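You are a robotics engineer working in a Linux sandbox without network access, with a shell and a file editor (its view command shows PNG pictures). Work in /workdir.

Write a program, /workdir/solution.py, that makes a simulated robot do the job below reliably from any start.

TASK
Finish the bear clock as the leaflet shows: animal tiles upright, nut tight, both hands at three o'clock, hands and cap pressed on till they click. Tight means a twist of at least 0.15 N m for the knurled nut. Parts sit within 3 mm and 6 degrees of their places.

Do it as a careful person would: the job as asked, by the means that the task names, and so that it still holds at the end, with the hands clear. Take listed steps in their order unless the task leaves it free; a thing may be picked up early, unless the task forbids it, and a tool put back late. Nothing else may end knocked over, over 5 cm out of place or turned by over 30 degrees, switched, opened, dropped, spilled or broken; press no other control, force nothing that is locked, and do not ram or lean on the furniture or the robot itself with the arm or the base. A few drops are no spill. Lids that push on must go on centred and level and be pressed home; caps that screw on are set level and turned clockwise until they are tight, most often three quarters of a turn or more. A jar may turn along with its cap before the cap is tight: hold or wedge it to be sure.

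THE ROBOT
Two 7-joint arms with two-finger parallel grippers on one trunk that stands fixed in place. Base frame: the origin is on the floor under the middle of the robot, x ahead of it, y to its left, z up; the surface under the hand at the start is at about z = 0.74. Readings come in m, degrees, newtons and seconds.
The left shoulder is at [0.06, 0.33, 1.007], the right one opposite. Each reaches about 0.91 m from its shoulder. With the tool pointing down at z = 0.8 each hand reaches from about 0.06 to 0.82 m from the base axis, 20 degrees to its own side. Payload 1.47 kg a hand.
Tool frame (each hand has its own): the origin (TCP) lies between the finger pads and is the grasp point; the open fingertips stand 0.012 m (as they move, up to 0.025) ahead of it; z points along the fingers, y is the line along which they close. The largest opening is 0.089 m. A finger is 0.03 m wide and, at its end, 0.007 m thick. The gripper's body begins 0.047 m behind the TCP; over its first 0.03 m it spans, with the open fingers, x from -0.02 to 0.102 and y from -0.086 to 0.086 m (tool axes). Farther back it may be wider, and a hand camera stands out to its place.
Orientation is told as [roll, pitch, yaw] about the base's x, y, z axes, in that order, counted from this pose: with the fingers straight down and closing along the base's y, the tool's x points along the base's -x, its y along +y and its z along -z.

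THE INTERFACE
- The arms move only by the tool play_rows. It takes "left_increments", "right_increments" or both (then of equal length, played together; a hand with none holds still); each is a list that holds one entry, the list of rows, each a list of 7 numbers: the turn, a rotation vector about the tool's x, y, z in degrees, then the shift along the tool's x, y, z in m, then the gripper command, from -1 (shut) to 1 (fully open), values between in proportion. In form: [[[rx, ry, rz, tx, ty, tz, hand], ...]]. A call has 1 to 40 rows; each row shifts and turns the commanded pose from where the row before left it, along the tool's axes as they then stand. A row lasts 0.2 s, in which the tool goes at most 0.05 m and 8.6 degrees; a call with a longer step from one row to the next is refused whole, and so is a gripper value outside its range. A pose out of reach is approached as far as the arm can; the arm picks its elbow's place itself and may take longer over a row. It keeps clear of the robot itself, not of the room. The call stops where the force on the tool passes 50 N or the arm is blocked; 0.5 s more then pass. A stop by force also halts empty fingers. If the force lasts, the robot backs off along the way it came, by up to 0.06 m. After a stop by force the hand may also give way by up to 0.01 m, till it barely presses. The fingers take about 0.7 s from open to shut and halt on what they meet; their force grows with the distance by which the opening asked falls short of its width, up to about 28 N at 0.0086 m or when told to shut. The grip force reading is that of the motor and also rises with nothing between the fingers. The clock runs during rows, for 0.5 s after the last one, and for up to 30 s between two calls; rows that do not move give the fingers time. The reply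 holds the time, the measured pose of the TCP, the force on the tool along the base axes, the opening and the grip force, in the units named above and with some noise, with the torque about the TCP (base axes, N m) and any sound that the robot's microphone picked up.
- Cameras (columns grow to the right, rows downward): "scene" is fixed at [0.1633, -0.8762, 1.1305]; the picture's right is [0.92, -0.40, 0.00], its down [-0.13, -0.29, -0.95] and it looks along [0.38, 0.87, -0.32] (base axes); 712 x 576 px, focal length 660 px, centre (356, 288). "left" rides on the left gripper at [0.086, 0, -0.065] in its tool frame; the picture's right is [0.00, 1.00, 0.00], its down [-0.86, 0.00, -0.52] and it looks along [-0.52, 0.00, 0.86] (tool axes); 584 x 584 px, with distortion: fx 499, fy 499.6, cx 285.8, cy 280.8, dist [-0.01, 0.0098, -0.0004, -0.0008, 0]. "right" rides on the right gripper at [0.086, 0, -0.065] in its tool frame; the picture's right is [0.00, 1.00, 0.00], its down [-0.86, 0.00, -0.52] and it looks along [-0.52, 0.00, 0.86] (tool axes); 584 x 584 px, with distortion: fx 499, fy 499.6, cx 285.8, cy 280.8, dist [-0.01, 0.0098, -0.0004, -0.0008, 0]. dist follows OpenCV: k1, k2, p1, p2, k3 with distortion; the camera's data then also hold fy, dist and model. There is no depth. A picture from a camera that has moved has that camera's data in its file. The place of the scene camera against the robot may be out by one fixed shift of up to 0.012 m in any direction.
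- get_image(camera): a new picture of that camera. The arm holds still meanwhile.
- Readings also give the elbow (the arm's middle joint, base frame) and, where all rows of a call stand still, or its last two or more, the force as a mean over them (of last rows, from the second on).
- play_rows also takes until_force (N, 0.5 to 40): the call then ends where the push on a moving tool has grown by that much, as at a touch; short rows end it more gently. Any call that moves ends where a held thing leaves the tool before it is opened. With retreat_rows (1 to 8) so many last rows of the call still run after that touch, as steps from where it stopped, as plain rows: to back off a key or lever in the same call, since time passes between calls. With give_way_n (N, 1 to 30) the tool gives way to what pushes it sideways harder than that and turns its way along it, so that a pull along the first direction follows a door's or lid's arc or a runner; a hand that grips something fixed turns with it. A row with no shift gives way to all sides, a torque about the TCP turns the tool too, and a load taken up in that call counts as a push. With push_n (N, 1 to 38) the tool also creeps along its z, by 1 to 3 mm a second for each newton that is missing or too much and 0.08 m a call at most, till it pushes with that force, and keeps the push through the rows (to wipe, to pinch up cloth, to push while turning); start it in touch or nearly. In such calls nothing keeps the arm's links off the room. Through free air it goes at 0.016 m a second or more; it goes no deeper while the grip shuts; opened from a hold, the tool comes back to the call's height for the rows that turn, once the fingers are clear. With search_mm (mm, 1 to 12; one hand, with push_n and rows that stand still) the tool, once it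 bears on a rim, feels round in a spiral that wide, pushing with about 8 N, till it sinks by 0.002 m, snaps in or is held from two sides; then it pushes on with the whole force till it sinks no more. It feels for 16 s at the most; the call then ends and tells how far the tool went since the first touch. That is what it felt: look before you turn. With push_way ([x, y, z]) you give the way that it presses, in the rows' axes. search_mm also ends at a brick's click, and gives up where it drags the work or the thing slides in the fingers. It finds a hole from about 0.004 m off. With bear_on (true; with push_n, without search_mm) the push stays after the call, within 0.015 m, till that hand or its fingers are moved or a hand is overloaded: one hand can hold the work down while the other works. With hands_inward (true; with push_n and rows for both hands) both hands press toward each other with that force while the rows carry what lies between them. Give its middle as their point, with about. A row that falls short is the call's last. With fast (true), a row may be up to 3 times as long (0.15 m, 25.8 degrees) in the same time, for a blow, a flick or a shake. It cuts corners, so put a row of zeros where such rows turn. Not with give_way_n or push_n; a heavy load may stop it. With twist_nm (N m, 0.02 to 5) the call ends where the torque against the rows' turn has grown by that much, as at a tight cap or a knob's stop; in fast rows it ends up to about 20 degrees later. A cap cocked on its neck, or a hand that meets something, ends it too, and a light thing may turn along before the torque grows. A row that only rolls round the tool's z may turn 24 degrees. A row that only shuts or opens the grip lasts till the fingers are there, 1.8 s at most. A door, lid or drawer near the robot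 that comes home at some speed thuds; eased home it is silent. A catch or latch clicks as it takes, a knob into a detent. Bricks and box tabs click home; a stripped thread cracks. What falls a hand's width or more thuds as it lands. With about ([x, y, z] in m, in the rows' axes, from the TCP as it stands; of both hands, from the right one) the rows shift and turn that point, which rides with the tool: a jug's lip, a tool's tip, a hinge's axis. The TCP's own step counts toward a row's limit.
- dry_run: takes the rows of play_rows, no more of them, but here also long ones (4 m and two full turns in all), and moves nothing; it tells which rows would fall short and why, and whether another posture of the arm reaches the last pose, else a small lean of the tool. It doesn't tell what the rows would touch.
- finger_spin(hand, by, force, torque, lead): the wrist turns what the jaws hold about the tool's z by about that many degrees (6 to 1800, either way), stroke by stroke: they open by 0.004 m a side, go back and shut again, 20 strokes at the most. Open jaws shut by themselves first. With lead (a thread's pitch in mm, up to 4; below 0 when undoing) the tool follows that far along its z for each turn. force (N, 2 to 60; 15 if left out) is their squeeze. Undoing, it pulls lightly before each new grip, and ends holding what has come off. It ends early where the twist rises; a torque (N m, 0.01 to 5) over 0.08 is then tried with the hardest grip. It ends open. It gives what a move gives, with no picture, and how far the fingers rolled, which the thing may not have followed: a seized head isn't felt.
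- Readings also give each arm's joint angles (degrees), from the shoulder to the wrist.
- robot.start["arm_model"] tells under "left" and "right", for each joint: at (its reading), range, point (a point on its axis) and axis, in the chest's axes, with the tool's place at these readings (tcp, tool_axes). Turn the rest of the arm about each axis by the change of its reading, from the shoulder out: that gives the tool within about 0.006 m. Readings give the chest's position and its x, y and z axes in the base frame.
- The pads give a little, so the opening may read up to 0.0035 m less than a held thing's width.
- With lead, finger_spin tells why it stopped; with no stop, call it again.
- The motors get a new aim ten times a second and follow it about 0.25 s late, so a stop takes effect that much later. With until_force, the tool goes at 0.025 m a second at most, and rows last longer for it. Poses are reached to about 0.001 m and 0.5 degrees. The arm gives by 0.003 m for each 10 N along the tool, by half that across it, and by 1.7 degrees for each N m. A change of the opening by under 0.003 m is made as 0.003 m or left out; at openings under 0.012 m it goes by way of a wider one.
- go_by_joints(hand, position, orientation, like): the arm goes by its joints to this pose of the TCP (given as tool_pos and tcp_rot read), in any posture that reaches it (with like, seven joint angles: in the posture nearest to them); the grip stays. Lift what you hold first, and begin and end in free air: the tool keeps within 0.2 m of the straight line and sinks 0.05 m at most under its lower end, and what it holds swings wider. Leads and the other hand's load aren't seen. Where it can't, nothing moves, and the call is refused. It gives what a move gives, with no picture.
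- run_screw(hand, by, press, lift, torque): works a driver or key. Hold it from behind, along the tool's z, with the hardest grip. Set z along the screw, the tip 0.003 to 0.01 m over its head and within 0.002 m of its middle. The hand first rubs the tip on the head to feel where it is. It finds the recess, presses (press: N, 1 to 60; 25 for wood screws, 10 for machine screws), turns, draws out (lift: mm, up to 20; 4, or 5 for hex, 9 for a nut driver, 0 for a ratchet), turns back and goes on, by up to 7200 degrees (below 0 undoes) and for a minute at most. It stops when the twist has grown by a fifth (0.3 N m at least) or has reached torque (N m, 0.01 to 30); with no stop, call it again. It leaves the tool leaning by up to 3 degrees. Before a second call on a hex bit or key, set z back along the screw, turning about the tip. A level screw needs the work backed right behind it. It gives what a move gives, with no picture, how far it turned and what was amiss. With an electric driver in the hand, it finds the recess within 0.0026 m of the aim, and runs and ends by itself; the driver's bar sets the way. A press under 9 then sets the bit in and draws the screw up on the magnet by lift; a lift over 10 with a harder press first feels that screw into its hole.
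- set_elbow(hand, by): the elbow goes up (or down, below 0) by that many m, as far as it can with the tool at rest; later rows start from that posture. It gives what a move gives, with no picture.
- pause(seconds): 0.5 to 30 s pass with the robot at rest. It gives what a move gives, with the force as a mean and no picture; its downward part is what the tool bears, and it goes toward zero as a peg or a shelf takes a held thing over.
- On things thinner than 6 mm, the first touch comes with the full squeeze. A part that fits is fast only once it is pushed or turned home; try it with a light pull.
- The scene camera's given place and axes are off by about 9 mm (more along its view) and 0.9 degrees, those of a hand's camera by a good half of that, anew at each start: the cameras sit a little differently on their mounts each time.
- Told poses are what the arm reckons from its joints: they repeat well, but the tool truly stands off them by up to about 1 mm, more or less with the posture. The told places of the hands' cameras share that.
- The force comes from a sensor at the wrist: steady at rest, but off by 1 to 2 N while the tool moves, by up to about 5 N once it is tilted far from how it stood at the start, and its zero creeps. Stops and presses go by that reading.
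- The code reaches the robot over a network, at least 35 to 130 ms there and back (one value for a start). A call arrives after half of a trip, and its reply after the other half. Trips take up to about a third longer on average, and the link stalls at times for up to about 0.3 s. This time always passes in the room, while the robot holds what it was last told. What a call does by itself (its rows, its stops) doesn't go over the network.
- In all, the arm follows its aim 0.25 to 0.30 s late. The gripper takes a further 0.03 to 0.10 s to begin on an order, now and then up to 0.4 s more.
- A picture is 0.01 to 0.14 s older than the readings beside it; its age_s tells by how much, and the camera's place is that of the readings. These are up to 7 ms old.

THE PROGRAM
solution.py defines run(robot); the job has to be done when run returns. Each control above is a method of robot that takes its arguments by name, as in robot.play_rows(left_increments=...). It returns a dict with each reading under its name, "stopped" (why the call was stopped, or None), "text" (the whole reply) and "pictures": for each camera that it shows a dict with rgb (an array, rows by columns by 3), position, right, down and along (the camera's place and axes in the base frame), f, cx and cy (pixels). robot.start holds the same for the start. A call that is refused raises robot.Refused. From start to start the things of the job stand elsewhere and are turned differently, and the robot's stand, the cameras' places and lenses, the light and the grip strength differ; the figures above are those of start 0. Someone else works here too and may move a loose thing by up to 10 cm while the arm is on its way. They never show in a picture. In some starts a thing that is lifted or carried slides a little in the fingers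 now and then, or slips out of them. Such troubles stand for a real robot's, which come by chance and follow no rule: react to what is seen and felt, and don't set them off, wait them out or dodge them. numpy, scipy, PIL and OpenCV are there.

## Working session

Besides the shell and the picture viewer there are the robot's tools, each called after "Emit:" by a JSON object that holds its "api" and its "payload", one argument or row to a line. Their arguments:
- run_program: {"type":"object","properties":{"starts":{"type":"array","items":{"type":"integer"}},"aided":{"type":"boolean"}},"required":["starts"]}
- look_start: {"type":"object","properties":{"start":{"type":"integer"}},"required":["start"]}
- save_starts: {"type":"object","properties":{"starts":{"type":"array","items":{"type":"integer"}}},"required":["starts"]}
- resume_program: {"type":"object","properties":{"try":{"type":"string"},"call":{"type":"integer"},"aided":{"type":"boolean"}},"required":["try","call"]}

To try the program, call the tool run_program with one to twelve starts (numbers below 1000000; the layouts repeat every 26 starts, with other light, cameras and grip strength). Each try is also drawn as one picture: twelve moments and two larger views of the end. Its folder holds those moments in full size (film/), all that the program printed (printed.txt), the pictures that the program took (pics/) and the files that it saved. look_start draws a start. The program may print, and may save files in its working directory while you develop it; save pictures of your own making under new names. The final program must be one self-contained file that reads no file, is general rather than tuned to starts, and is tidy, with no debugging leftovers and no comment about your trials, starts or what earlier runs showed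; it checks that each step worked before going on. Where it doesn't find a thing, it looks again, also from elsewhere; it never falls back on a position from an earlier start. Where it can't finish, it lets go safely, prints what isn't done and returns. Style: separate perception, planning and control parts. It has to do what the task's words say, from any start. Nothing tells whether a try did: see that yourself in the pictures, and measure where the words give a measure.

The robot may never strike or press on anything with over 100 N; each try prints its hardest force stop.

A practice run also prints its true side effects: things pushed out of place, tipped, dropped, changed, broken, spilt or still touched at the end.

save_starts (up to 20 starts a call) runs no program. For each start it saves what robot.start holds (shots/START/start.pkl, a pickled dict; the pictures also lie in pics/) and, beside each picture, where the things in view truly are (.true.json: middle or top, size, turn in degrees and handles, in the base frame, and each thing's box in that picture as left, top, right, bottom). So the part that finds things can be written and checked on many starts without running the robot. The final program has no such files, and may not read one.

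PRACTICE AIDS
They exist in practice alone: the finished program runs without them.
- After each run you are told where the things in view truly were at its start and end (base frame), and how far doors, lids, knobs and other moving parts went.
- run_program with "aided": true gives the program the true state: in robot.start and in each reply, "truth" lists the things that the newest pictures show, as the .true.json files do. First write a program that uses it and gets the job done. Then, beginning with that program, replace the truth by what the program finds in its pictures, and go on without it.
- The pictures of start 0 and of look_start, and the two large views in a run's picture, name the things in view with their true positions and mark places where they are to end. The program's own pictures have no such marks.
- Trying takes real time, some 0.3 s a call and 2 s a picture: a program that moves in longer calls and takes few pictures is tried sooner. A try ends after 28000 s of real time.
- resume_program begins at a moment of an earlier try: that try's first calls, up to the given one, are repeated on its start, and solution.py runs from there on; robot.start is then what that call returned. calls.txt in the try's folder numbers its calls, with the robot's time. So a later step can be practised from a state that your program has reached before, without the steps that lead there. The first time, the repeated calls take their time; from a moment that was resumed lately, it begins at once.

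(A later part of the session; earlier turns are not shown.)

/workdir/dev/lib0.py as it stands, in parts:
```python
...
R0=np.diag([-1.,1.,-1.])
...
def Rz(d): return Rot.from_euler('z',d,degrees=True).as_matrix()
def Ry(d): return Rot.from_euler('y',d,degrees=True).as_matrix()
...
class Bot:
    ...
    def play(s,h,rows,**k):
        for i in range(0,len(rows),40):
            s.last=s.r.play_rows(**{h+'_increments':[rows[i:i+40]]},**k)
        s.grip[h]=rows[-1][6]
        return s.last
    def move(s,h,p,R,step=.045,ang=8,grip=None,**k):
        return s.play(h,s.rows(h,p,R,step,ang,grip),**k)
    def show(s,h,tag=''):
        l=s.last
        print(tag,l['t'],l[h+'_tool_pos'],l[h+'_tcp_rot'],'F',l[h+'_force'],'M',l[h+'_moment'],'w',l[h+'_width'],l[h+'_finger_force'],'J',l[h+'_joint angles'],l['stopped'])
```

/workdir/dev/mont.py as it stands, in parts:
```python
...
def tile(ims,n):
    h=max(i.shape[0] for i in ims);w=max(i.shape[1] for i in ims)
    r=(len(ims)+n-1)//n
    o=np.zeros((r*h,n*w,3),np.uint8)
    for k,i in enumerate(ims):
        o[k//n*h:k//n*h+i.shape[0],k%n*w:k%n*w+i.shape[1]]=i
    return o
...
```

View /workdir/out/a.png

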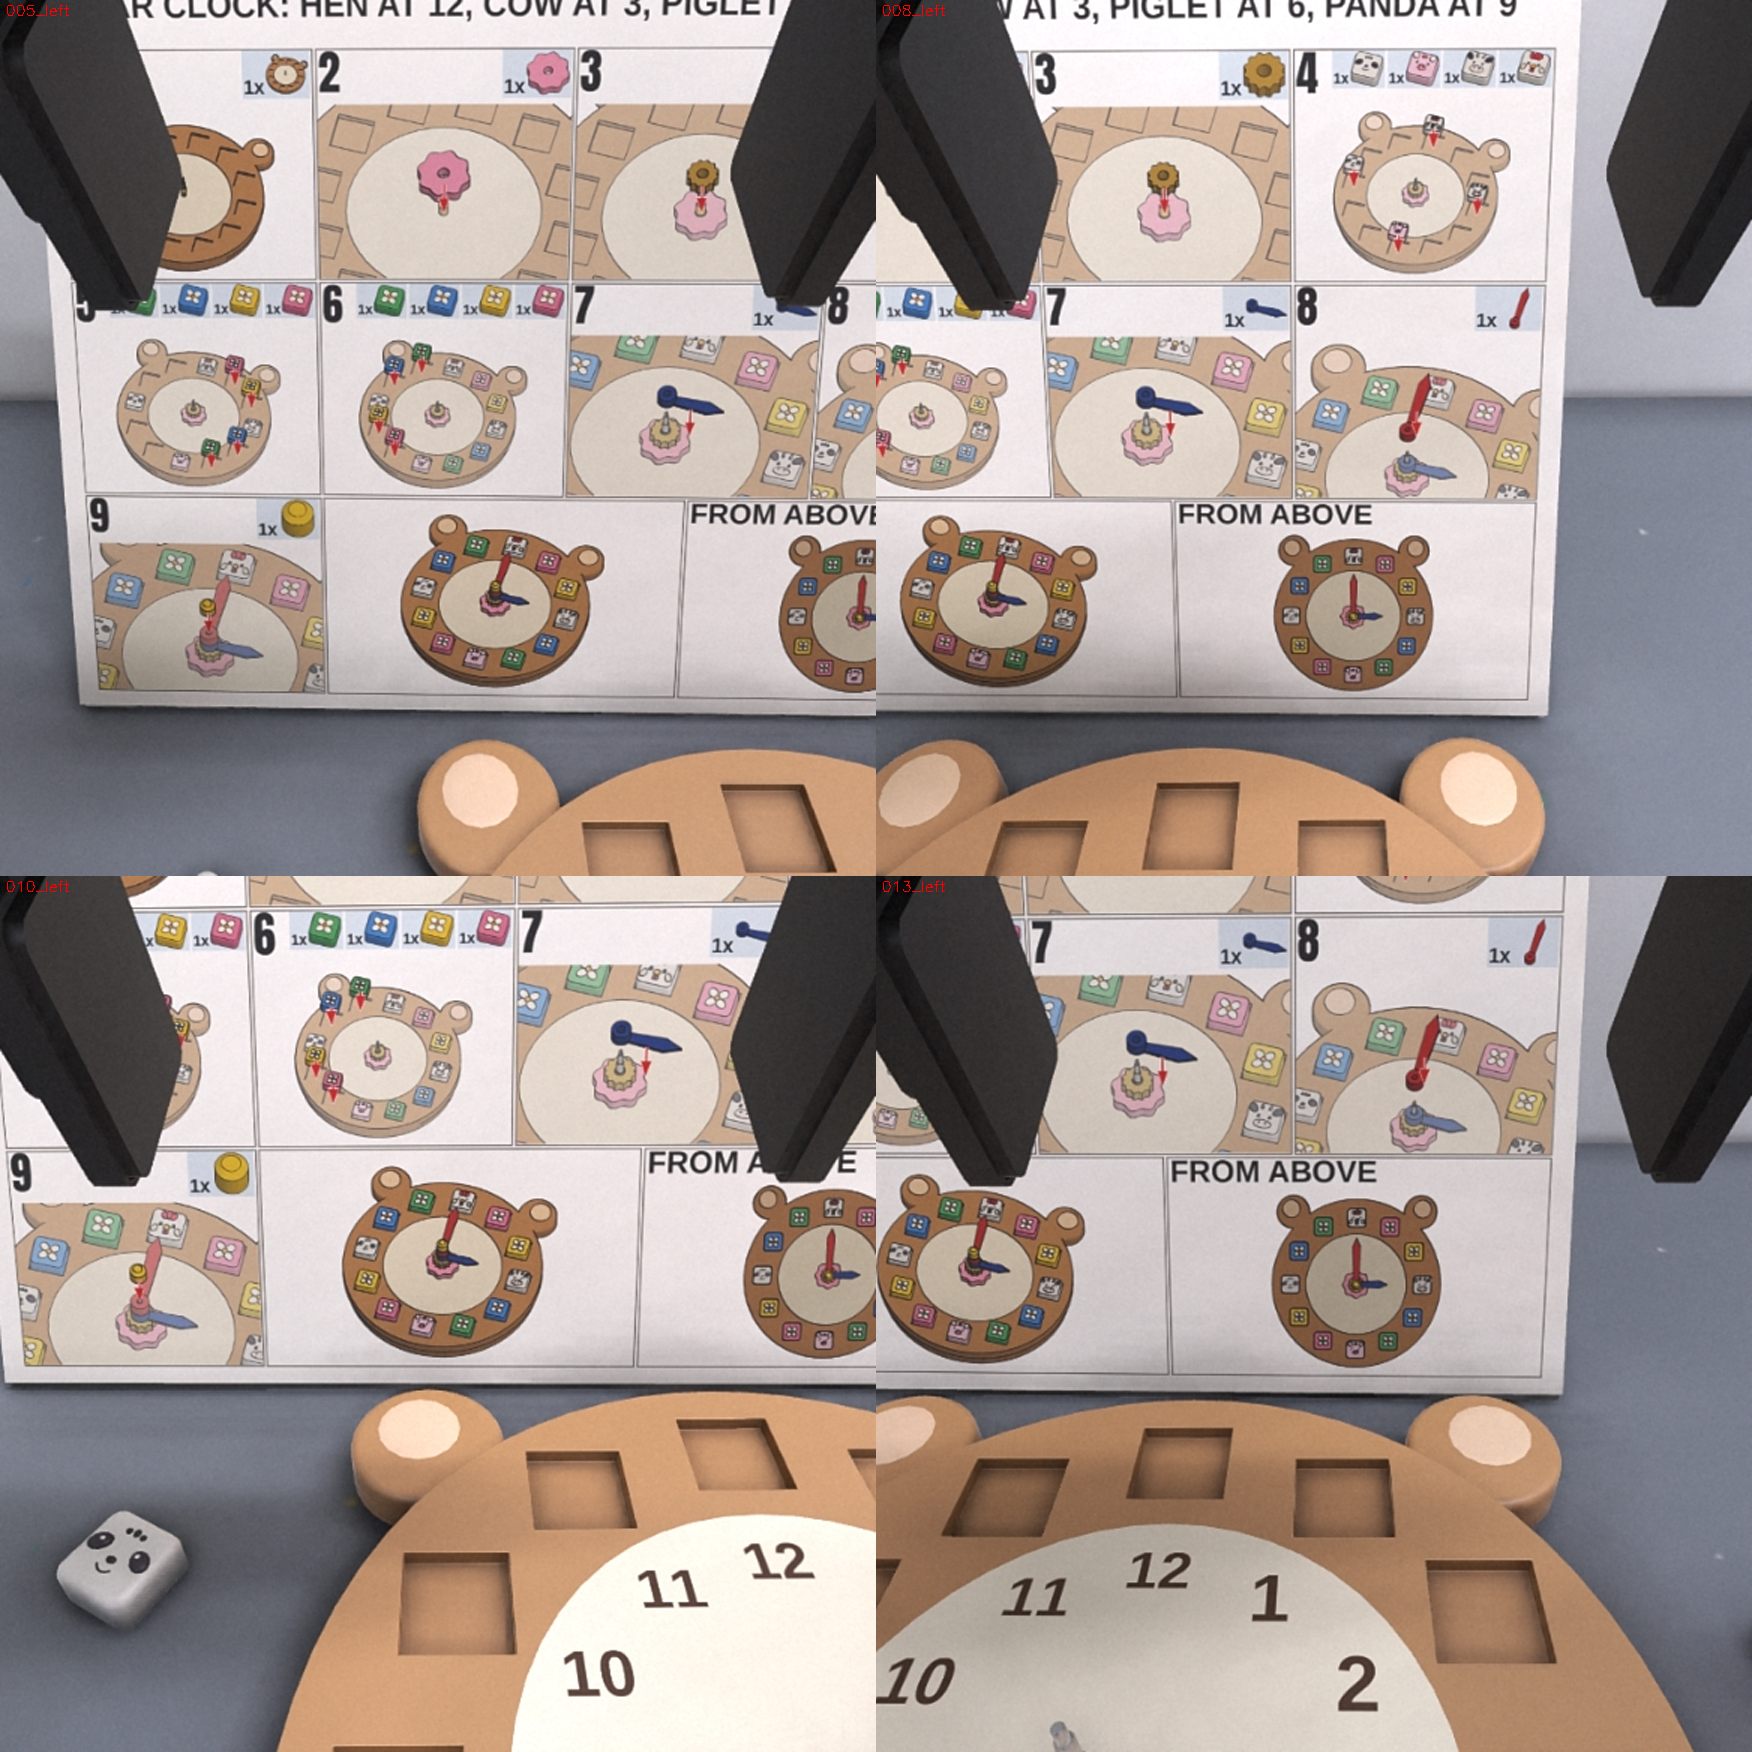

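View /workdir/out/b.png

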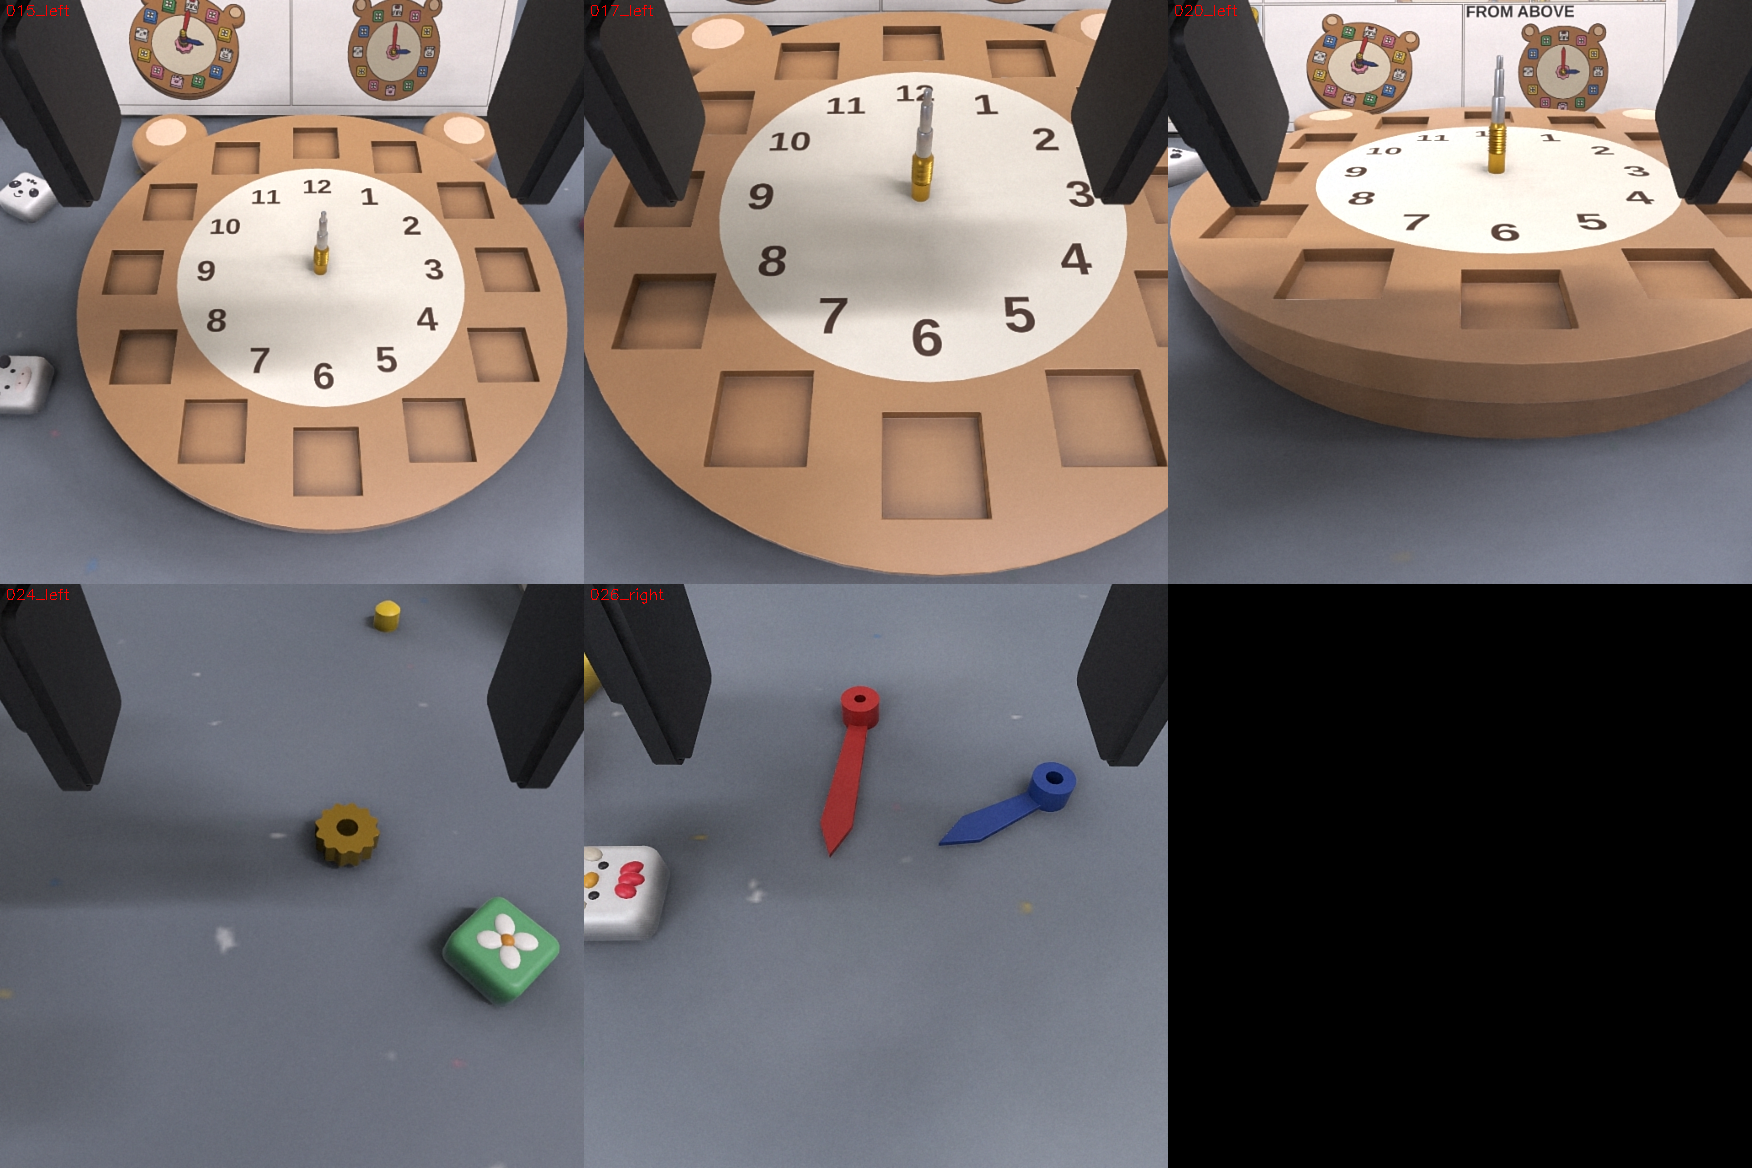

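```bash
cd /workdir; cat > dev/e2.py <<'E'
def run(robot):
    b=Bot(robot); pics=[]
    def snap(h):
        r=robot.get_image(camera=h); p=dict(r['pictures'][h]); p['hand']=h; p['read']={k:v for k,v in b.last.items() if k not in('pictures','truth')}; pics.append(p)
    def pause(h,t=.5):
        b.last=robot.pause(seconds=t); b.show(h,'  pause')
    b.move('right',[0.45,-0.35,1.0],R0)
    b.move('left',[0.5,0.02,0.95],R0); b.show('left'); pause('left'); pause('left',1)
    for i in range(2):
        b.play('left',[[0,0,0,0,0,0,1]]); b.show('left','zero')
    for i in range(3):
        b.play('left',[[0,0,0,0.0003,0,0,1]]); b.show('left','x.3')
    for i in range(2):
        b.play('left',[[0,0,0,-0.0003,0,0,1]]); b.show('left','x-.3')
    b.play('left',[[0,0,8,0.04,0,0,1]]); b.show('left','rot+shift')
    for h,sg in(('left',1),('right',-1)):
        for p,yaw,pit in [([.56,.02,.95],0,0),([.58,.02,.86],0,0),([.60,.06*sg,.9],-45*sg,0),([.62,.06*sg,.92],-90*sg,0),([.66,.02,.93],-90*sg,20),([.66,.02,.93],0,25),([.58,-.0,.9],30*sg,0),([.53,.02,.83],0,-20),([.56,.02,.82],0,-20)]:
            b.move(h,p,Rz(yaw)@Ry(pit)@R0); b.last=robot.pause(seconds=.5); b.show(h); snap(h)
        b.move(h,[.5,0.02,.95],R0)
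        b.move(h,[.45,.35*sg,.95],R0)
    # fingertip reach
    h='right'
    b.move(h,[.4,-.35,.79],R0)
    for g in (1,.5,0,-.2,-.35,-.6,-.8,-1):
        b.play(h,[[0,0,0,0,0,0,g]]*4)
        b.move(h,[.4,-.35,.772],R0)
        b.move(h,[.4,-.35,.745],R0,step=.001,until_force=2); b.show(h,f'g{g}'); pause(h)
        b.move(h,[.4,-.35,.79],R0); snap(h)
    print(b.last['text'])
    pickle.dump(pics,open('cal0.pkl','wb'))
E
cat dev/lib0.py dev/e2.py > solution.py
```

```text
(no output)
```

Emit:
{"api": "run_program", "payload": {
  "starts": [0]
}}

```text
start 0: the program ran to its end; ended at 138 s after 119 calls; force stops 0; side effects: none; picture: runs/005_start0/film.png
truly, at the start (base frame, m): cow hour tile middle [0.575, 0.173, 0.747], turned -2.0 degrees; flower tile middle [0.457, -0.069, 0.747], turned -120.0 degrees; flower tile middle [0.442, 0.177, 0.747], turned -118.0 degrees; hen hour tile middle [0.509, -0.258, 0.747], turned -179.0 degrees; flower tile middle [0.508, 0.255, 0.747], turned -86.0 degrees; piglet hour tile middle [0.565, -0.209, 0.747], turned -86.0 degrees; flower tile middle [0.643, 0.35, 0.747], turned -49.0 degrees; flower tile middle [0.622, -0.205, 0.747], turned 162.0 degrees; panda hour tile middle [0.712, 0.205, 0.747], turned -118.0 degrees; flower tile middle [0.681, -0.184, 0.747], turned -75.0 degrees; flower tile middle [0.631, 0.239, 0.747], turned -101.0 degrees; flower tile middle [0.79, -0.303, 0.747], turned -151.0 degrees; rosette middle [0.409, 0.305, 0.744], turned 23.0 degrees; knurled nut middle [0.694, 0.402, 0.746], turned -102.0 degrees; short clock hand middle [0.547, -0.392, 0.745], turned 119.0 degrees; long clock hand middle [0.568, -0.333, 0.745], turned 83.0 degrees
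truly, at the end (base frame, m): flower tile middle [0.457, -0.069, 0.747], turned -120.0 degrees; hen hour tile middle [0.509, -0.258, 0.747], turned -179.0 degrees; piglet hour tile middle [0.565, -0.209, 0.747], turned -86.0 degrees; flower tile middle [0.622, -0.205, 0.747], turned 162.0 degrees; panda hour tile middle [0.712, 0.205, 0.747], turned -118.0 degrees; flower tile middle [0.681, -0.184, 0.747], turned -75.0 degrees; flower tile middle [0.79, -0.303, 0.747], turned -151.0 degrees; short clock hand middle [0.547, -0.392, 0.745], turned 119.0 degrees; long clock hand middle [0.568, -0.333, 0.745], turned 83.0 degrees; lower mould half middle [0.573, -0.672, 0.751], turned -90.0 degrees; bear clock face middle [0.636, 0.008, 0.779], turned -90.0 degrees
 commanded pose now lies on the row's line, as far along as the tool got
  pause 114.8 [0.3995, -0.3498, 0.7648] [0.1, 0.1, -0.3] F [-0.2, 0.1, 0.5] M [-0.03, 0.01, -0.02] w 0.0288 0.0 J [83.1, -90.1, -89.1, 148.0, -89.2, 90.5, -128.6] None
g-0.6 121.1 [0.3998, -0.3498, 0.765] [0.0, 0.1, 0.2] F [0.0, 0.2, 0.2] M [-0.02, 0.02, 0.0] w 0.018 0.0 J [83.2, -89.5, -89.1, 148.0, -88.9, 90.1, -129.1] stopped in row 10 (right hand): the force on the tool changed by as much as was asked; the commanded pose now lies on the row's line, as far along as the tool got
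  pause 122.3 [0.3999, -0.3498, 0.765] [0.0, 0.1, 0.2] F [0.1, 0.0, 0.0] M [-0.01, 0.01, 0.0] w 0.018 0.0 J [83.2, -89.6, -89.1, 147.9, -88.9, 90.1, -129.1] None
g-0.8 128.6 [0.4002, -0.3501, 0.7648] [0.0, 0.0, -0.2] F [0.2, 0.2, 0.4] M [-0.03, 0.02, 0.0] w 0.0079 0.2 J [83.2, -89.3, -89.2, 148.0, -89.0, 89.8, -128.7] stopped in row 9 (right hand): the force on the tool changed by as much as was asked; the commanded pose now lies on the row's line, as far along as the tool got
  pause 129.7 [0.4002, -0.3501, 0.7648] [0.0, 0.0, -0.2] F [0.1, 0.1, 0.2] M [-0.02, 0.01, 0.0] w 0.0079 0.0 J [83.2, -89.3, -89.2, 148.0, -89.0, 89.8, -128.7] None
g-1 135.9 [0.3993, -0.3498, 0.7642] [-0.1, 0.1, -0.1] F [-0.5, 0.3, 1.4] M [-0.02, 0.05, 0.01] w 0.0 22.7 J [83.2, -88.8, -89.4, 148.0, -88.8, 89.5, -128.7] stopped in row 9 (right hand): the force on the tool changed by as much as was asked; the commanded pose now lies on the row's line, as far along as the tool got
  pause 137.1 [0.3994, -0.3498, 0.7642] [0.0, 0.1, -0.1] F [-0.5, 0.4, 1.3] M [-0.02, 0.04, 0.01] w 0.0 22.9 J [83.2, -88.8, -89.4, 148.0, -88.8, 89.5, -128.7] None
t: 138.2
left_tool_pos: [0.4591, 0.2709, 0.9508]
left_tcp_rot: [-0.1, -0.4, -0.5]
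left_force: [-0.2, 0.4, -0.2]
left_moment: [-0.05, -0.03, 0.01]
left_width: 0.0889
left_finger_force: 0.2
left_joint angles: [-67.6, 86.1, 118.5, 125.2, -69.7, 110.2, -118.2]
left_elbow: [0.214, 0.5808, 1.0521]
right_tool_pos: [0.3996, -0.3501, 0.7896]
right_tcp_rot: [-0.1, 0.1, -0.2]
right_force: [0.0, 0.1, -0.1]
right_moment: [-0.03, 0.01, 0.0]
right_width: 0.0
right_finger_force: 22.4
right_joint angles: [83.1, -87.6, -84.7, 147.8, -84.2, 90.8, -128.8]
right_elbow: [0.077, -0.6271, 1.0241]
right joints allow a turn about the tool's z of: [310.0, -40.0]
chest position: [0.0001, 0.0, 1.007]
chest axes: [[1.0, 0.0, 0.0], [0.0, 1.0, 0.0], [0.0, 0.0, 1.0]]
hardest press of base, trunk or arm so far: 35 N
stops so far: 1
```

```bash
cd /workdir; cut -c1-210 runs/005_start0/printed.txt | head -46; ls runs/005_start0 *.pkl
```

```text
 2.9 [0.5, 0.0201, 0.9499] [0.1, 0.1, 0.1] F [0.2, -0.1, -0.3] M [0.0, 0.03, 0.0] w 0.0889 0.1 J [42.8, 14.0, -8.5, 102.3, 2.2, 63.9, -146.4] None
  pause 4.1 [0.4996, 0.0205, 0.9498] [0.0, 0.0, 0.0] F [-0.1, 0.4, -0.3] M [-0.06, -0.01, 0.01] w 0.0889 0.1 J [42.8, 13.8, -8.5, 102.7, 2.3, 63.6, -146.4] None
  pause 5.7 [0.4997, 0.0205, 0.9498] [0.0, 0.0, 0.0] F [0.0, 0.5, 0.0] M [-0.07, 0.0, 0.01] w 0.0889 0.1 J [42.8, 13.8, -8.5, 102.6, 2.3, 63.7, -146.4] None
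zero 6.7 [0.4997, 0.0205, 0.9498] [0.0, 0.0, 0.0] F [-0.3, 0.3, -0.4] M [-0.04, -0.05, 0.01] w 0.0889 0.0 J [42.8, 13.8, -8.5, 102.6, 2.3, 63.7, -146.4] None
zero 7.5 [0.4997, 0.0205, 0.9498] [0.0, 0.0, 0.0] F [-0.2, 0.2, -0.1] M [-0.03, -0.02, 0.0] w 0.0889 0.1 J [42.8, 13.8, -8.5, 102.6, 2.3, 63.7, -146.4] None
x.3 8.5 [0.4997, 0.0205, 0.9498] [0.0, 0.0, 0.0] F [-0.2, 0.4, -0.1] M [-0.06, -0.02, 0.01] w 0.0889 0.1 J [42.8, 13.8, -8.5, 102.6, 2.3, 63.7, -146.4] None
x.3 9.3 [0.4997, 0.0205, 0.9498] [0.0, 0.0, 0.0] F [-0.3, 0.3, -0.1] M [-0.05, -0.03, 0.01] w 0.0889 0.0 J [42.8, 13.8, -8.5, 102.6, 2.3, 63.7, -146.4] None
x.3 10.2 [0.4997, 0.0205, 0.9498] [0.0, 0.0, 0.0] F [-0.1, 0.5, 0.0] M [-0.07, 0.0, 0.01] w 0.0889 0.0 J [42.8, 13.8, -8.5, 102.6, 2.3, 63.7, -146.4] None
x-.3 11.1 [0.4997, 0.0205, 0.9498] [0.0, 0.0, 0.0] F [-0.1, 0.3, -0.2] M [-0.04, -0.01, 0.01] w 0.0889 0.0 J [42.8, 13.8, -8.5, 102.6, 2.3, 63.7, -146.4] None
x-.3 12.0 [0.4997, 0.0205, 0.9498] [0.0, 0.0, 0.0] F [-0.2, 0.3, -0.3] M [-0.04, -0.03, 0.0] w 0.0889 0.1 J [42.8, 13.8, -8.5, 102.6, 2.3, 63.7, -146.4] None
rot+shift 13.0 [0.46, 0.02, 0.9494] [0.0, -0.1, -7.8] F [-0.1, 0.1, -0.3] M [-0.02, -0.03, 0.0] w 0.0889 0.1 J [43.9, 7.8, -6.4, 110.5, 1.0, 61.6, -150.7] None
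 15.4 [0.5599, 0.0194, 0.95] [0.2, 0.1, -0.3] F [-0.1, 0.4, -0.2] M [-0.06, -0.01, 0.01] w 0.0889 0.0 J [38.3, 24.1, -8.0, 88.2, 3.4, 68.2, -150.5] None
 18.1 [0.5801, 0.0199, 0.8608] [-0.3, 0.1, 0.2] F [-0.2, 0.2, -0.2] M [-0.03, -0.03, 0.01] w 0.0889 0.0 J [38.8, 32.3, -10.1, 90.8, 6.8, 57.4, -153.2] None
 21.4 [0.5996, 0.06, 0.9001] [0.1, 0.1, -45.2] F [-0.4, 0.3, 0.0] M [-0.03, -0.05, 0.0] w 0.0889 0.1 J [-15.7, 44.9, 59.9, 86.4, -40.0, 72.1, -175.6] None
 24.2 [0.6057, 0.0603, 0.9056] [0.0, 0.0, -57.7] F [0.2, 0.4, -0.4] M [-0.05, 0.03, 0.0] w 0.0889 0.0 J [-20.5, 82.4, 103.8, 81.1, -84.5, 104.7, -175.5] None
 26.4 [0.6057, 0.0603, 0.9055] [0.0, 0.0, -57.7] F [0.2, 0.6, -0.5] M [-0.08, 0.03, 0.0] w 0.0889 0.1 J [-20.5, 82.4, 103.8, 81.1, -84.5, 104.7, -175.5] None
 29.6 [0.6332, 0.0392, 0.9189] [-3.2, 13.0, -27.6] F [0.1, -0.2, 0.0] M [0.03, 0.0, -0.02] w 0.0889 0.0 J [17.5, 74.9, 90.6, 16.6, -80.9, 117.0, -170.7] None
 33.3 [0.5803, 0.0002, 0.8997] [-0.1, -0.1, 29.8] F [-0.3, 0.2, -0.3] M [-0.03, -0.04, 0.0] w 0.0889 0.1 J [-14.2, 77.2, 96.9, 79.5, -78.6, 98.9, -83.3] None
 36.2 [0.5298, 0.0197, 0.8305] [-0.1, -19.9, 0.0] F [-0.5, 0.1, -0.2] M [0.0, -0.06, 0.01] w 0.0889 0.1 J [-30.5, 78.5, 91.6, 115.4, -98.8, 84.8, -93.7] None
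 38.5 [0.5598, 0.0205, 0.8195] [-0.1, -19.9, 0.0] F [-0.3, 0.1, -0.3] M [-0.01, -0.04, 0.0] w 0.0889 0.2 J [-28.8, 80.5, 90.1, 110.2, -100.8, 83.9, -97.2] None
 47.0 [0.5591, 0.0201, 0.9501] [0.0, -0.1, 0.0] F [0.1, 0.1, 0.0] M [-0.02, 0.01, 0.01] w 0.0889 0.1 J [172.5, -46.4, -113.7, 79.2, -42.3, 81.0, -121.9] None
 49.6 [0.58, 0.0203, 0.8601] [0.0, -0.1, 0.1] F [0.1, 0.0, 0.0] M [0.0, 0.02, 0.0] w 0.0889 0.1 J [174.6, -53.6, -119.6, 81.1, -47.3, 72.4, -121.2] None
 52.9 [0.6, -0.0597, 0.9003] [0.1, -0.1, 44.9] F [0.0, 0.0, -0.1] M [-0.01, 0.01, 0.0] w 0.0889 0.0 J [159.1, -55.1, -106.3, 85.0, -53.1, 79.6, -169.5] None
 55.6 [0.6057, -0.06, 0.9053] [0.1, 0.0, 57.6] F [0.1, 0.0, -0.1] M [0.0, 0.01, 0.01] w 0.0889 0.1 J [160.7, -86.2, -72.0, 80.8, -88.9, 108.4, -175.3] None
 57.8 [0.6057, -0.0599, 0.9053] [0.1, 0.0, 57.6] F [0.1, -0.1, 0.0] M [0.01, 0.01, 0.01] w 0.0889 0.1 J [160.7, -86.2, -72.0, 80.8, -88.9, 108.4, -175.3] None
 60.6 [0.6225, -0.0355, 0.9128] [3.0, 7.6, 40.3] F [0.3, -0.1, -0.1] M [0.01, 0.05, -0.01] w 0.0889 0.0 J [175.2, -72.6, -91.3, 55.5, -70.2, 105.6, -167.5] None
 64.4 [0.5802, -0.0006, 0.9] [0.1, -0.1, -30.3] F [0.1, 0.2, -0.1] M [-0.03, 0.01, 0.0] w 0.0889 0.1 J [165.3, -67.9, -93.5, 80.2, -67.8, 90.4, -84.8] None
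 67.5 [0.5296, 0.0205, 0.8298] [-0.3, -19.7, 0.1] F [-0.1, 0.4, -0.1] M [-0.06, -0.03, -0.03] w 0.0889 0.1 J [158.1, -67.2, -96.8, 108.9, -90.4, 75.6, -91.8] None
 69.7 [0.5601, 0.0195, 0.8207] [0.0, -20.4, 0.0] F [-0.4, 0.5, -0.2] M [-0.06, -0.08, -0.04] w 0.0889 0.1 J [159.7, -68.7, -99.2, 104.2, -92.0, 73.9, -94.7] None
g1 82.7 [0.4003, -0.3497, 0.7522] [-0.2, -0.2, 0.0] F [0.0, 0.1, 0.4] M [-0.02, 0.0, 0.01] w 0.0889 0.1 J [83.2, -91.8, -91.3, 148.1, -92.2, 90.9, -128.7] stopped in row 22 (right hand): the force on the tool c
  pause 83.9 [0.4002, -0.3496, 0.7522] [-0.2, -0.2, 0.0] F [0.0, -0.1, 0.2] M [0.0, 0.01, 0.01] w 0.0889 0.1 J [83.2, -91.8, -91.3, 148.1, -92.3, 90.9, -128.6] None
g0.5 91.3 [0.4001, -0.3502, 0.7593] [-0.1, -0.1, -0.5] F [0.1, 0.1, 0.3] M [-0.02, 0.02, 0.01] w 0.067 0.0 J [83.1, -91.4, -89.9, 148.1, -90.9, 91.3, -128.3] stopped in row 15 (right hand): the force on the too
  pause 92.5 [0.4001, -0.3502, 0.7593] [-0.1, -0.1, -0.5] F [0.0, 0.2, 0.4] M [-0.02, 0.01, 0.01] w 0.067 0.2 J [83.1, -91.4, -89.9, 148.1, -90.9, 91.3, -128.3] None
g0 99.0 [0.4001, -0.35, 0.7636] [-0.1, 0.0, 0.2] F [-0.1, 0.1, 0.4] M [-0.02, 0.04, 0.0] w 0.0446 0.1 J [83.2, -90.8, -89.3, 148.0, -89.9, 91.1, -129.0] stopped in row 11 (right hand): the force on the tool cha
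  pause 100.1 [0.4002, -0.35, 0.7636] [-0.1, -0.1, 0.2] F [0.0, 0.2, 0.2] M [-0.04, 0.02, 0.0] w 0.0446 0.1 J [83.2, -90.8, -89.3, 148.0, -89.9, 91.1, -129.0] None
g-0.2 106.5 [0.3999, -0.3497, 0.7644] [-0.1, -0.1, 0.2] F [0.2, 0.1, 0.3] M [-0.02, 0.01, 0.0] w 0.036 0.1 J [83.2, -90.4, -89.1, 148.1, -89.6, 90.9, -129.0] stopped in row 10 (right hand): the force on the too
  pause 107.6 [0.3998, -0.3497, 0.7644] [-0.1, -0.1, 0.2] F [0.2, 0.2, 0.2] M [-0.05, 0.01, 0.01] w 0.036 0.0 J [83.2, -90.4, -89.1, 148.1, -89.6, 90.8, -129.0] None
g-0.35 113.7 [0.3994, -0.3498, 0.7647] [0.0, 0.1, -0.3] F [-0.2, 0.1, 0.5] M [-0.02, 0.02, -0.02] w 0.0288 0.2 J [83.1, -90.0, -89.1, 148.0, -89.2, 90.5, -128.6] stopped in row 9 (right hand): the force on the 
  pause 114.8 [0.3995, -0.3498, 0.7648] [0.1, 0.1, -0.3] F [-0.2, 0.1, 0.5] M [-0.03, 0.01, -0.02] w 0.0288 0.0 J [83.1, -90.1, -89.1, 148.0, -89.2, 90.5, -128.6] None
g-0.6 121.1 [0.3998, -0.3498, 0.765] [0.0, 0.1, 0.2] F [0.0, 0.2, 0.2] M [-0.02, 0.02, 0.0] w 0.018 0.0 J [83.2, -89.5, -89.1, 148.0, -88.9, 90.1, -129.1] stopped in row 10 (right hand): the force on the tool c
  pause 122.3 [0.3999, -0.3498, 0.765] [0.0, 0.1, 0.2] F [0.1, 0.0, 0.0] M [-0.01, 0.01, 0.0] w 0.018 0.0 J [83.2, -89.6, -89.1, 147.9, -88.9, 90.1, -129.1] None
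g-0.8 128.6 [0.4002, -0.3501, 0.7648] [0.0, 0.0, -0.2] F [0.2, 0.2, 0.4] M [-0.03, 0.02, 0.0] w 0.0079 0.2 J [83.2, -89.3, -89.2, 148.0, -89.0, 89.8, -128.7] stopped in row 9 (right hand): the force on the tool
  pause 129.7 [0.4002, -0.3501, 0.7648] [0.0, 0.0, -0.2] F [0.1, 0.1, 0.2] M [-0.02, 0.01, 0.0] w 0.0079 0.0 J [83.2, -89.3, -89.2, 148.0, -89.0, 89.8, -128.7] None
g-1 135.9 [0.3993, -0.3498, 0.7642] [-0.1, 0.1, -0.1] F [-0.5, 0.3, 1.4] M [-0.02, 0.05, 0.01] w 0.0 22.7 J [83.2, -88.8, -89.4, 148.0, -88.8, 89.5, -128.7] stopped in row 9 (right hand): the force on the tool 
  pause 137.1 [0.3994, -0.3498, 0.7642] [0.0, 0.1, -0.1] F [-0.5, 0.4, 1.3] M [-0.02, 0.04, 0.01] w 0.0 22.9 J [83.2, -88.8, -89.4, 148.0, -88.8, 89.5, -128.7] None
t: 138.2
runs/005_start0:
cal0.pkl
calls.txt
film
film.png
pics
printed.txt
solution.pyls: cannot access '*.pkl': No such file or directory
```

```bash
cd /workdir; cat > dev/cam.py <<'E'
import numpy as np, cv2
from scipy.spatial.transform import Rotation as Rot
class Cam:
    def __init__(s,p,d=None):
        s.rgb=p['rgb']; R=np.array([p['right'],p['down'],p['along']],float).T
        u,_,vt=np.linalg.svd(R); s.R0=u@vt; s.p0=np.array(p['position'],float)
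        s.f=p['f']; s.fy=p.get('fy',p['f']); s.cx=p['cx']; s.cy=p['cy']; s.dist=np.array(p.get('dist',np.zeros(5)),float)
        s.set(np.zeros(6) if d is None else d)
    def set(s,d):
        s.R=s.R0@Rot.from_rotvec(d[3:6]).as_matrix(); s.p=s.p0+s.R0@d[:3]
    def proj(s,P):
        q=(np.asarray(P)-s.p)@s.R; x=q[...,0]/q[...,2]; y=q[...,1]/q[...,2]
        k1,k2,p1,p2,k3=s.dist; r2=np.minimum(x*x+y*y,2); g=1+r2*(k1+r2*(k2+r2*k3))
        return np.stack([s.f*(x*g+2*p1*x*y+p2*(r2+2*x*x))+s.cx,s.fy*(y*g+p1*(r2+2*y*y)+2*p2*x*y)+s.cy],-1)
    def ray(s,uv):
        uv=np.asarray(uv,float); K=np.array([[s.f,0,s.cx],[0,s.fy,s.cy],[0,0,1]])
        n=cv2.undistortPoints(uv.reshape(-1,1,2),K,s.dist).reshape(uv.shape)
        return np.concatenate([n,np.ones(n.shape[:-1]+(1,))],-1)@s.R.T
    def hit(s,uv,z):
        r=s.ray(uv); return s.p+r*((z-s.p[2])/r[...,2:3])
    def rect(s,c,z,half,res,yaw=0):
        n=int(round(2*half/res)); a=(np.arange(n)-(n-1)/2)*res
        U,V=np.meshgrid(a,a); co,si=np.cos(yaw),np.sin(yaw)
        X=c[0]-V*co+U*si; Y=c[1]-V*si-U*co
        uv=s.proj(np.stack([X,Y,np.full_like(X,z)],-1)).astype(np.float32)
        return cv2.remap(s.rgb,uv[...,0],uv[...,1],cv2.INTER_CUBIC)
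E
cat > dev/t1.py <<'E'
import sys; sys.path.insert(0,'dev')
import pickle; from cam import *; from mont import tile
P=pickle.load(open('runs/005_start0/cal0.pkl','rb'))
ims=[]
for i in (0,2,9,15):
    c=Cam(P[i]); im=c.rect([.636,.008],.772,.16,.0005)[...,::-1].copy()
    for k in range(-15,16,5):
        cv2.line(im,(320+k*20,315),(320+k*20,325),(255,0,0),1);cv2.line(im,(315,320+k*20),(325,320+k*20),(255,0,0),1)
    ims.append(im)
cv2.imwrite('out/a.png',tile(ims,2))
E
python3 dev/t1.py
```

```text
(no output)
```

View /workdir/out/a.png

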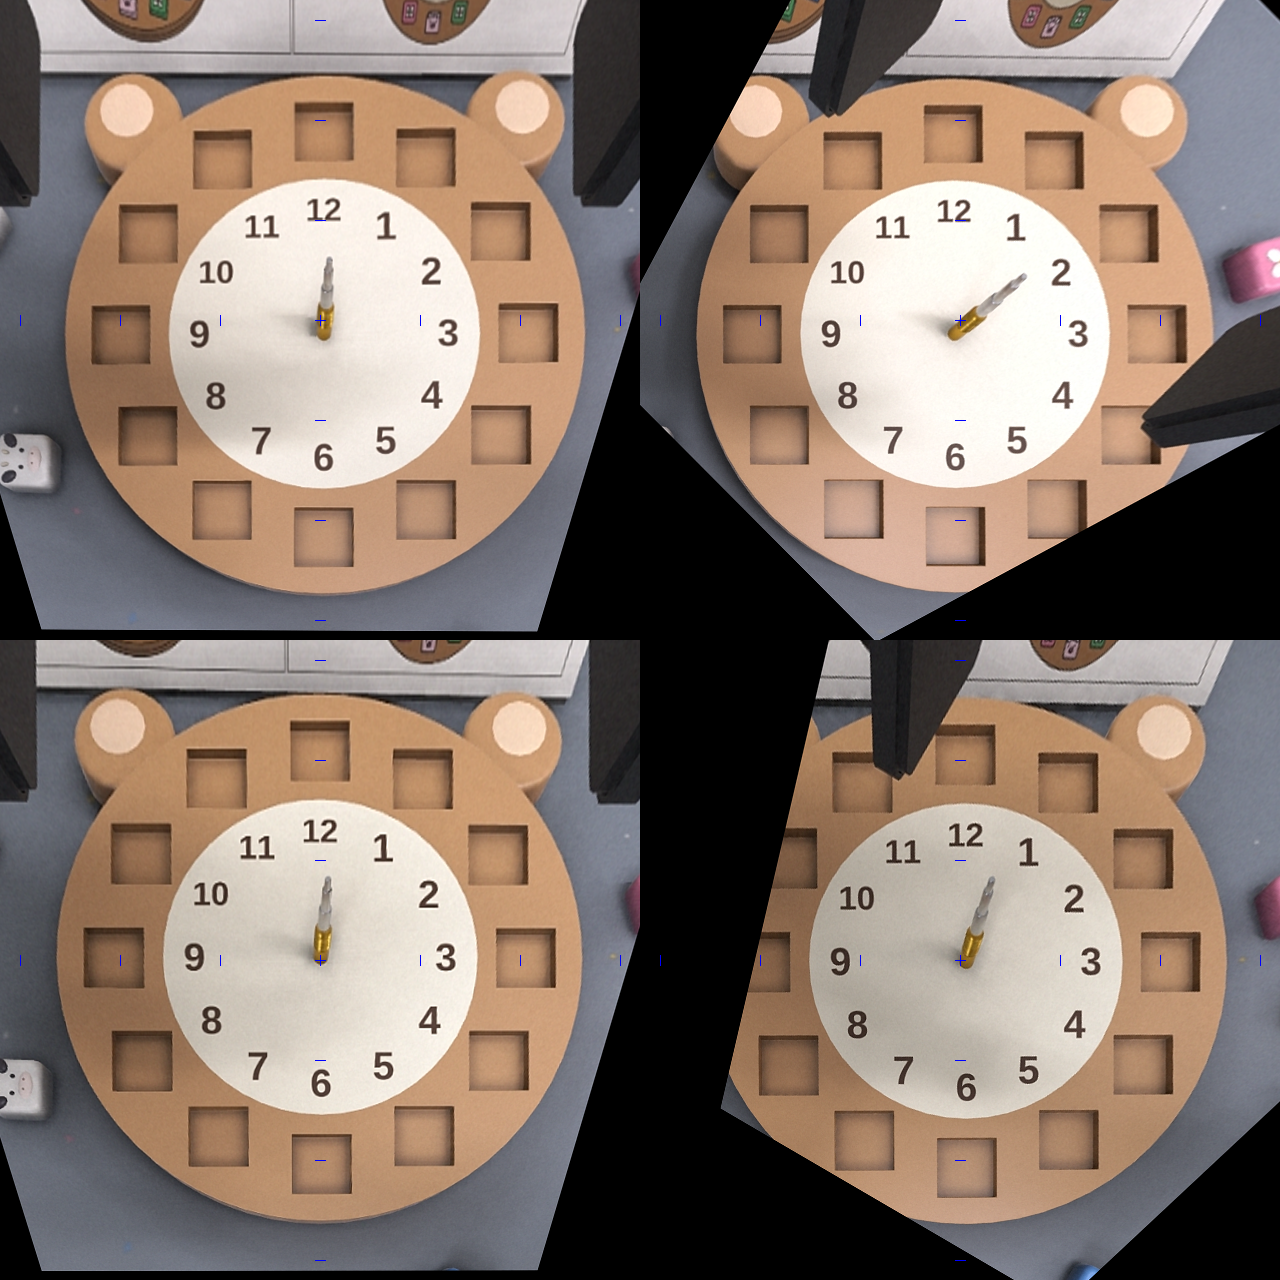

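```bash
cd /workdir; cat > dev/t2.py <<'E'
import sys; sys.path.insert(0,'dev')
import pickle; from cam import *; from mont import tile
from scipy.optimize import least_squares
from scipy.ndimage import map_coordinates, gaussian_filter1d
np.set_printoptions(precision=3,suppress=True,linewidth=200)
P=pickle.load(open('runs/005_start0/cal0.pkl','rb'))[:18]
P=[p for i,p in enumerate(P) if i not in(4,13)]
A=np.radians(np.arange(1,13)*30); dirs=np.stack([np.cos(A),-np.sin(A)],1)  # board x = 12 o'clock
def W(b,xy,z=0):
    c,s=np.cos(b[3]),np.sin(b[3]); xy=np.asarray(xy)
    return np.stack([b[0]+c*xy[...,0]-s*xy[...,1],b[1]+s*xy[...,0]+c*xy[...,1],b[2]+z+0*xy[...,0]],-1)
def samp(img,uv): return cv2.remap(img,uv[...,0].astype(np.float32),uv[...,1].astype(np.float32),cv2.INTER_LINEAR,borderValue=0)
def numerals(c,b,num,half=.0125):
    g=c.rgb.astype(np.float32).mean(2); out=[]
    a=np.arange(-half,half+1e-6,.00025); X,Y=np.meshgrid(a,a,indexing='ij'); disk=X**2+Y**2<half**2
    for k in range(12):
        xy=np.stack([X,Y],-1)+num[k]; uv=c.proj(W(b,xy)); 
        if uv.min()<1 or uv.max()>582: continue
        v=samp(g,uv); bg=np.percentile(v[disk],70)
        rim=disk&(X**2+Y**2>(half-.001)**2)
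        if v[rim].min()<.75*bg: continue
        w=np.clip(.85-v/bg,0,None)*disk
        if w.sum()<20: continue
        m=np.array([(w*X).sum(),(w*Y).sum()])/w.sum()+num[k]
        out.append((k,c.proj(W(b,m))))
    return out
def edges(c,b,pts,nrm,reach):
    t=np.linspace(-reach,reach,41); uv=c.proj(W(b,pts[:,None]+nrm[:,None]*t[None,:,None]))
    ok=(uv.min((1,2))>1)&(uv.max((1,2))<582)
    v=samp(c.rgb.astype(np.float32),uv); ok&=v[...,0].min(1)>45
    g=np.linalg.norm(gaussian_filter1d(v,1.5,axis=1,order=1),axis=2); i=g[:,2:-2].argmax(1)+2; r=np.arange(len(i))
    a,m,e=g[r,i-1],g[r,i],g[r,i+1]; off=(i+.5*(a-e)/np.minimum(a-2*m+e,-1e-6)-20)*reach/20
    ok&=(m>1.5)&(i>2)&(i<38)
    return ok,c.proj(W(b,pts+nrm*off[:,None]))
num=dirs*.063; geo=np.array([.079,.103,.015,.132,0.])
th=np.linspace(0,2*np.pi,72,endpoint=False); circ=np.stack([np.cos(th),np.sin(th)],1)
pk=[(k,n,n+np.array([-n[1],n[0]])*s) for k in range(12) for n in np.array([[1,0],[0,1],[-1,0],[0,-1.]]) for s in(-.6,-.2,.2,.6)]
pkk=np.array([p[0] for p in pk]);pkn=np.array([p[1] for p in pk]);pko=np.array([p[2] for p in pk])
cams=[Cam(p) for p in P]; hand=[int(p['hand']=='right') for p in P]
b=np.array([.636,.008,.772,0]); he=np.zeros((2,6)); he[0,:3]=[-.002,.006,0]; dv=np.zeros((len(P),6))
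def setc(he,dv):
    for c,h,d in zip(cams,hand,dv): c.set(he[h]+d)
for it in range(6):
    setc(he,dv); M=[]
    for c in cams:
        reach=[.006,.003,.0015,.001,.001,.001][it]
        M.append((numerals(c,b,num,.0135 if it<1 else .0125),edges(c,b,circ*geo[0],circ,reach),edges(c,b,dirs[pkk]*geo[1]+pko*geo[2],pkn,reach)))
    def unpack(x): return x[:4],x[4:16].reshape(2,6),x[16:40].reshape(12,2),x[40:45],x[45:].reshape(-1,6)
    def res(x,verbose=False):
        b,he,nu,geo,dv=unpack(x); setc(he,dv); r=[]
        for c,(N,D,K) in zip(cams,M):
            r1=np.concatenate([c.proj(W(b,nu[k],geo[4]))-uv for k,uv in N]+[np.zeros(0)])
            def er(E,pts,n,z=0):
                ok,uv=E; q=c.proj(W(b,pts,z)); t=c.proj(W(b,pts+1e-3*np.stack([-n[:,1],n[:,0]],1),z))-q; t/=np.linalg.norm(t,axis=1)[:,None]
                return ((uv-q)[:,0]*t[:,1]-(uv-q)[:,1]*t[:,0])[ok]
            r2=er(D,circ*geo[0],circ,geo[4]); r3=er(K,dirs[pkk]*geo[1]+pko*geo[2],pkn)
            if verbose: print(len(N),len(r2),len(r3),'med',*[round(float(np.median(abs(q))),3) if len(q) else 0 for q in(r1,r2,r3)])
            r+=[r1*3,r2*1.5,r3*(1 if it>1 else .01)]
        r+=[(dv[:,:3]/.0005).ravel(),(dv[:,3:]/.002).ravel(),(nu-dirs*.063).ravel()/(.001 if it>1 else 1e-4),[geo[4]/.001,(geo[3]-.132)*1e3]]
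        return np.concatenate(r)
    s=least_squares(res,np.concatenate([b,he.ravel(),num.ravel(),geo,dv.ravel()]),loss='soft_l1',x_scale=1e-3,max_nfev=12)
    b,he,num,geo,dv=unpack(s.x)
    print(it,b*1e3,geo*1e3)
res(s.x,True)
print(he*np.r_[[1e3]*3,[57.3]*3]); print(num.T*1e3); print(dv*np.r_[[1e3]*3,[57.3]*3])
pickle.dump((b,he,num,geo,dv),open('out/cal0.pkl','wb'))
E
time python3 dev/t2.py
```

```text
0 [634.942   7.986 771.552   0.05 ] [ 78.617 103.004  15.007 132.     -0.392]
1 [633.906   8.994 770.041  -2.91 ] [ 79.007 103.772  15.115 132.      0.109]
2 [633.614   8.949 770.031   1.007] [ 79.557 104.539  15.229 132.      0.403]
3 [633.602   8.947 770.103   0.975] [ 79.532 104.514  15.226 132.      0.398]
4 [633.614   8.946 770.135   0.742] [ 79.524 104.505  15.226 132.      0.401]
5 [633.611   8.953 770.15    0.81 ] [ 79.526 104.507  15.227 132.      0.403]
12 72 188 med 0.07 0.168 0.252
10 72 152 med 0.047 0.191 0.217
12 72 184 med 0.052 0.157 0.121
12 72 190 med 0.056 0.155 0.154
12 72 190 med 0.068 0.165 0.138
12 72 171 med 0.044 0.144 0.111
11 62 129 med 0.11 0.134 0.247
9 57 109 med 0.119 0.178 0.239
12 72 189 med 0.057 0.183 0.244
11 72 148 med 0.051 0.208 0.22
11 72 181 med 0.062 0.159 0.129
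11 72 185 med 0.076 0.14 0.113
12 72 188 med 0.056 0.179 0.122
12 72 174 med 0.04 0.183 0.124
11 65 127 med 0.069 0.198 0.262
10 65 111 med 0.132 0.199 0.236
[[ 0.592  1.033 -4.067 -0.352  0.473  0.204]
 [ 4.295 -3.294 -4.433  0.12  -0.547 -0.053]]
[[ 54.55   31.492  -0.102 -31.964 -54.968 -63.858 -53.447 -31.908   0.248  31.729  54.736  63.405]
 [-31.761 -55.023 -64.095 -55.697 -31.519   0.358  31.816  55.384  63.663  54.643  31.921  -0.347]]
[[ 0.04  -0.11   0.348 -0.01   0.053 -0.017]
 [ 0.128  0.194 -0.094  0.011 -0.026  0.002]
 [-0.058 -0.131 -0.008  0.034  0.012  0.009]
 [-0.028  0.084 -0.009  0.032  0.009  0.008]
 [-0.01  -0.02  -0.108  0.006  0.015  0.004]
 [-0.033 -0.041  0.132 -0.001 -0.003  0.   ]
 [-0.006  0.1    0.018 -0.056 -0.033 -0.012]
 [-0.029 -0.068 -0.239 -0.02  -0.024  0.005]
 [-0.006 -0.096  0.198  0.027  0.009 -0.004]
 [-0.027  0.178 -0.185  0.054  0.003 -0.008]
 [ 0.125  0.115  0.067 -0.001  0.019 -0.012]
 [-0.191 -0.263 -0.066 -0.022 -0.012  0.01 ]
 [ 0.087 -0.082  0.102  0.007  0.001 -0.019]
 [ 0.228 -0.078  0.064  0.005 -0.01  -0.004]
 [-0.041  0.063 -0.14  -0.043 -0.001  0.027]
 [-0.172  0.147 -0.039 -0.026 -0.009  0.011]]
real	0m40.415s
user	0m47.925s
sys	0m0.184s
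```

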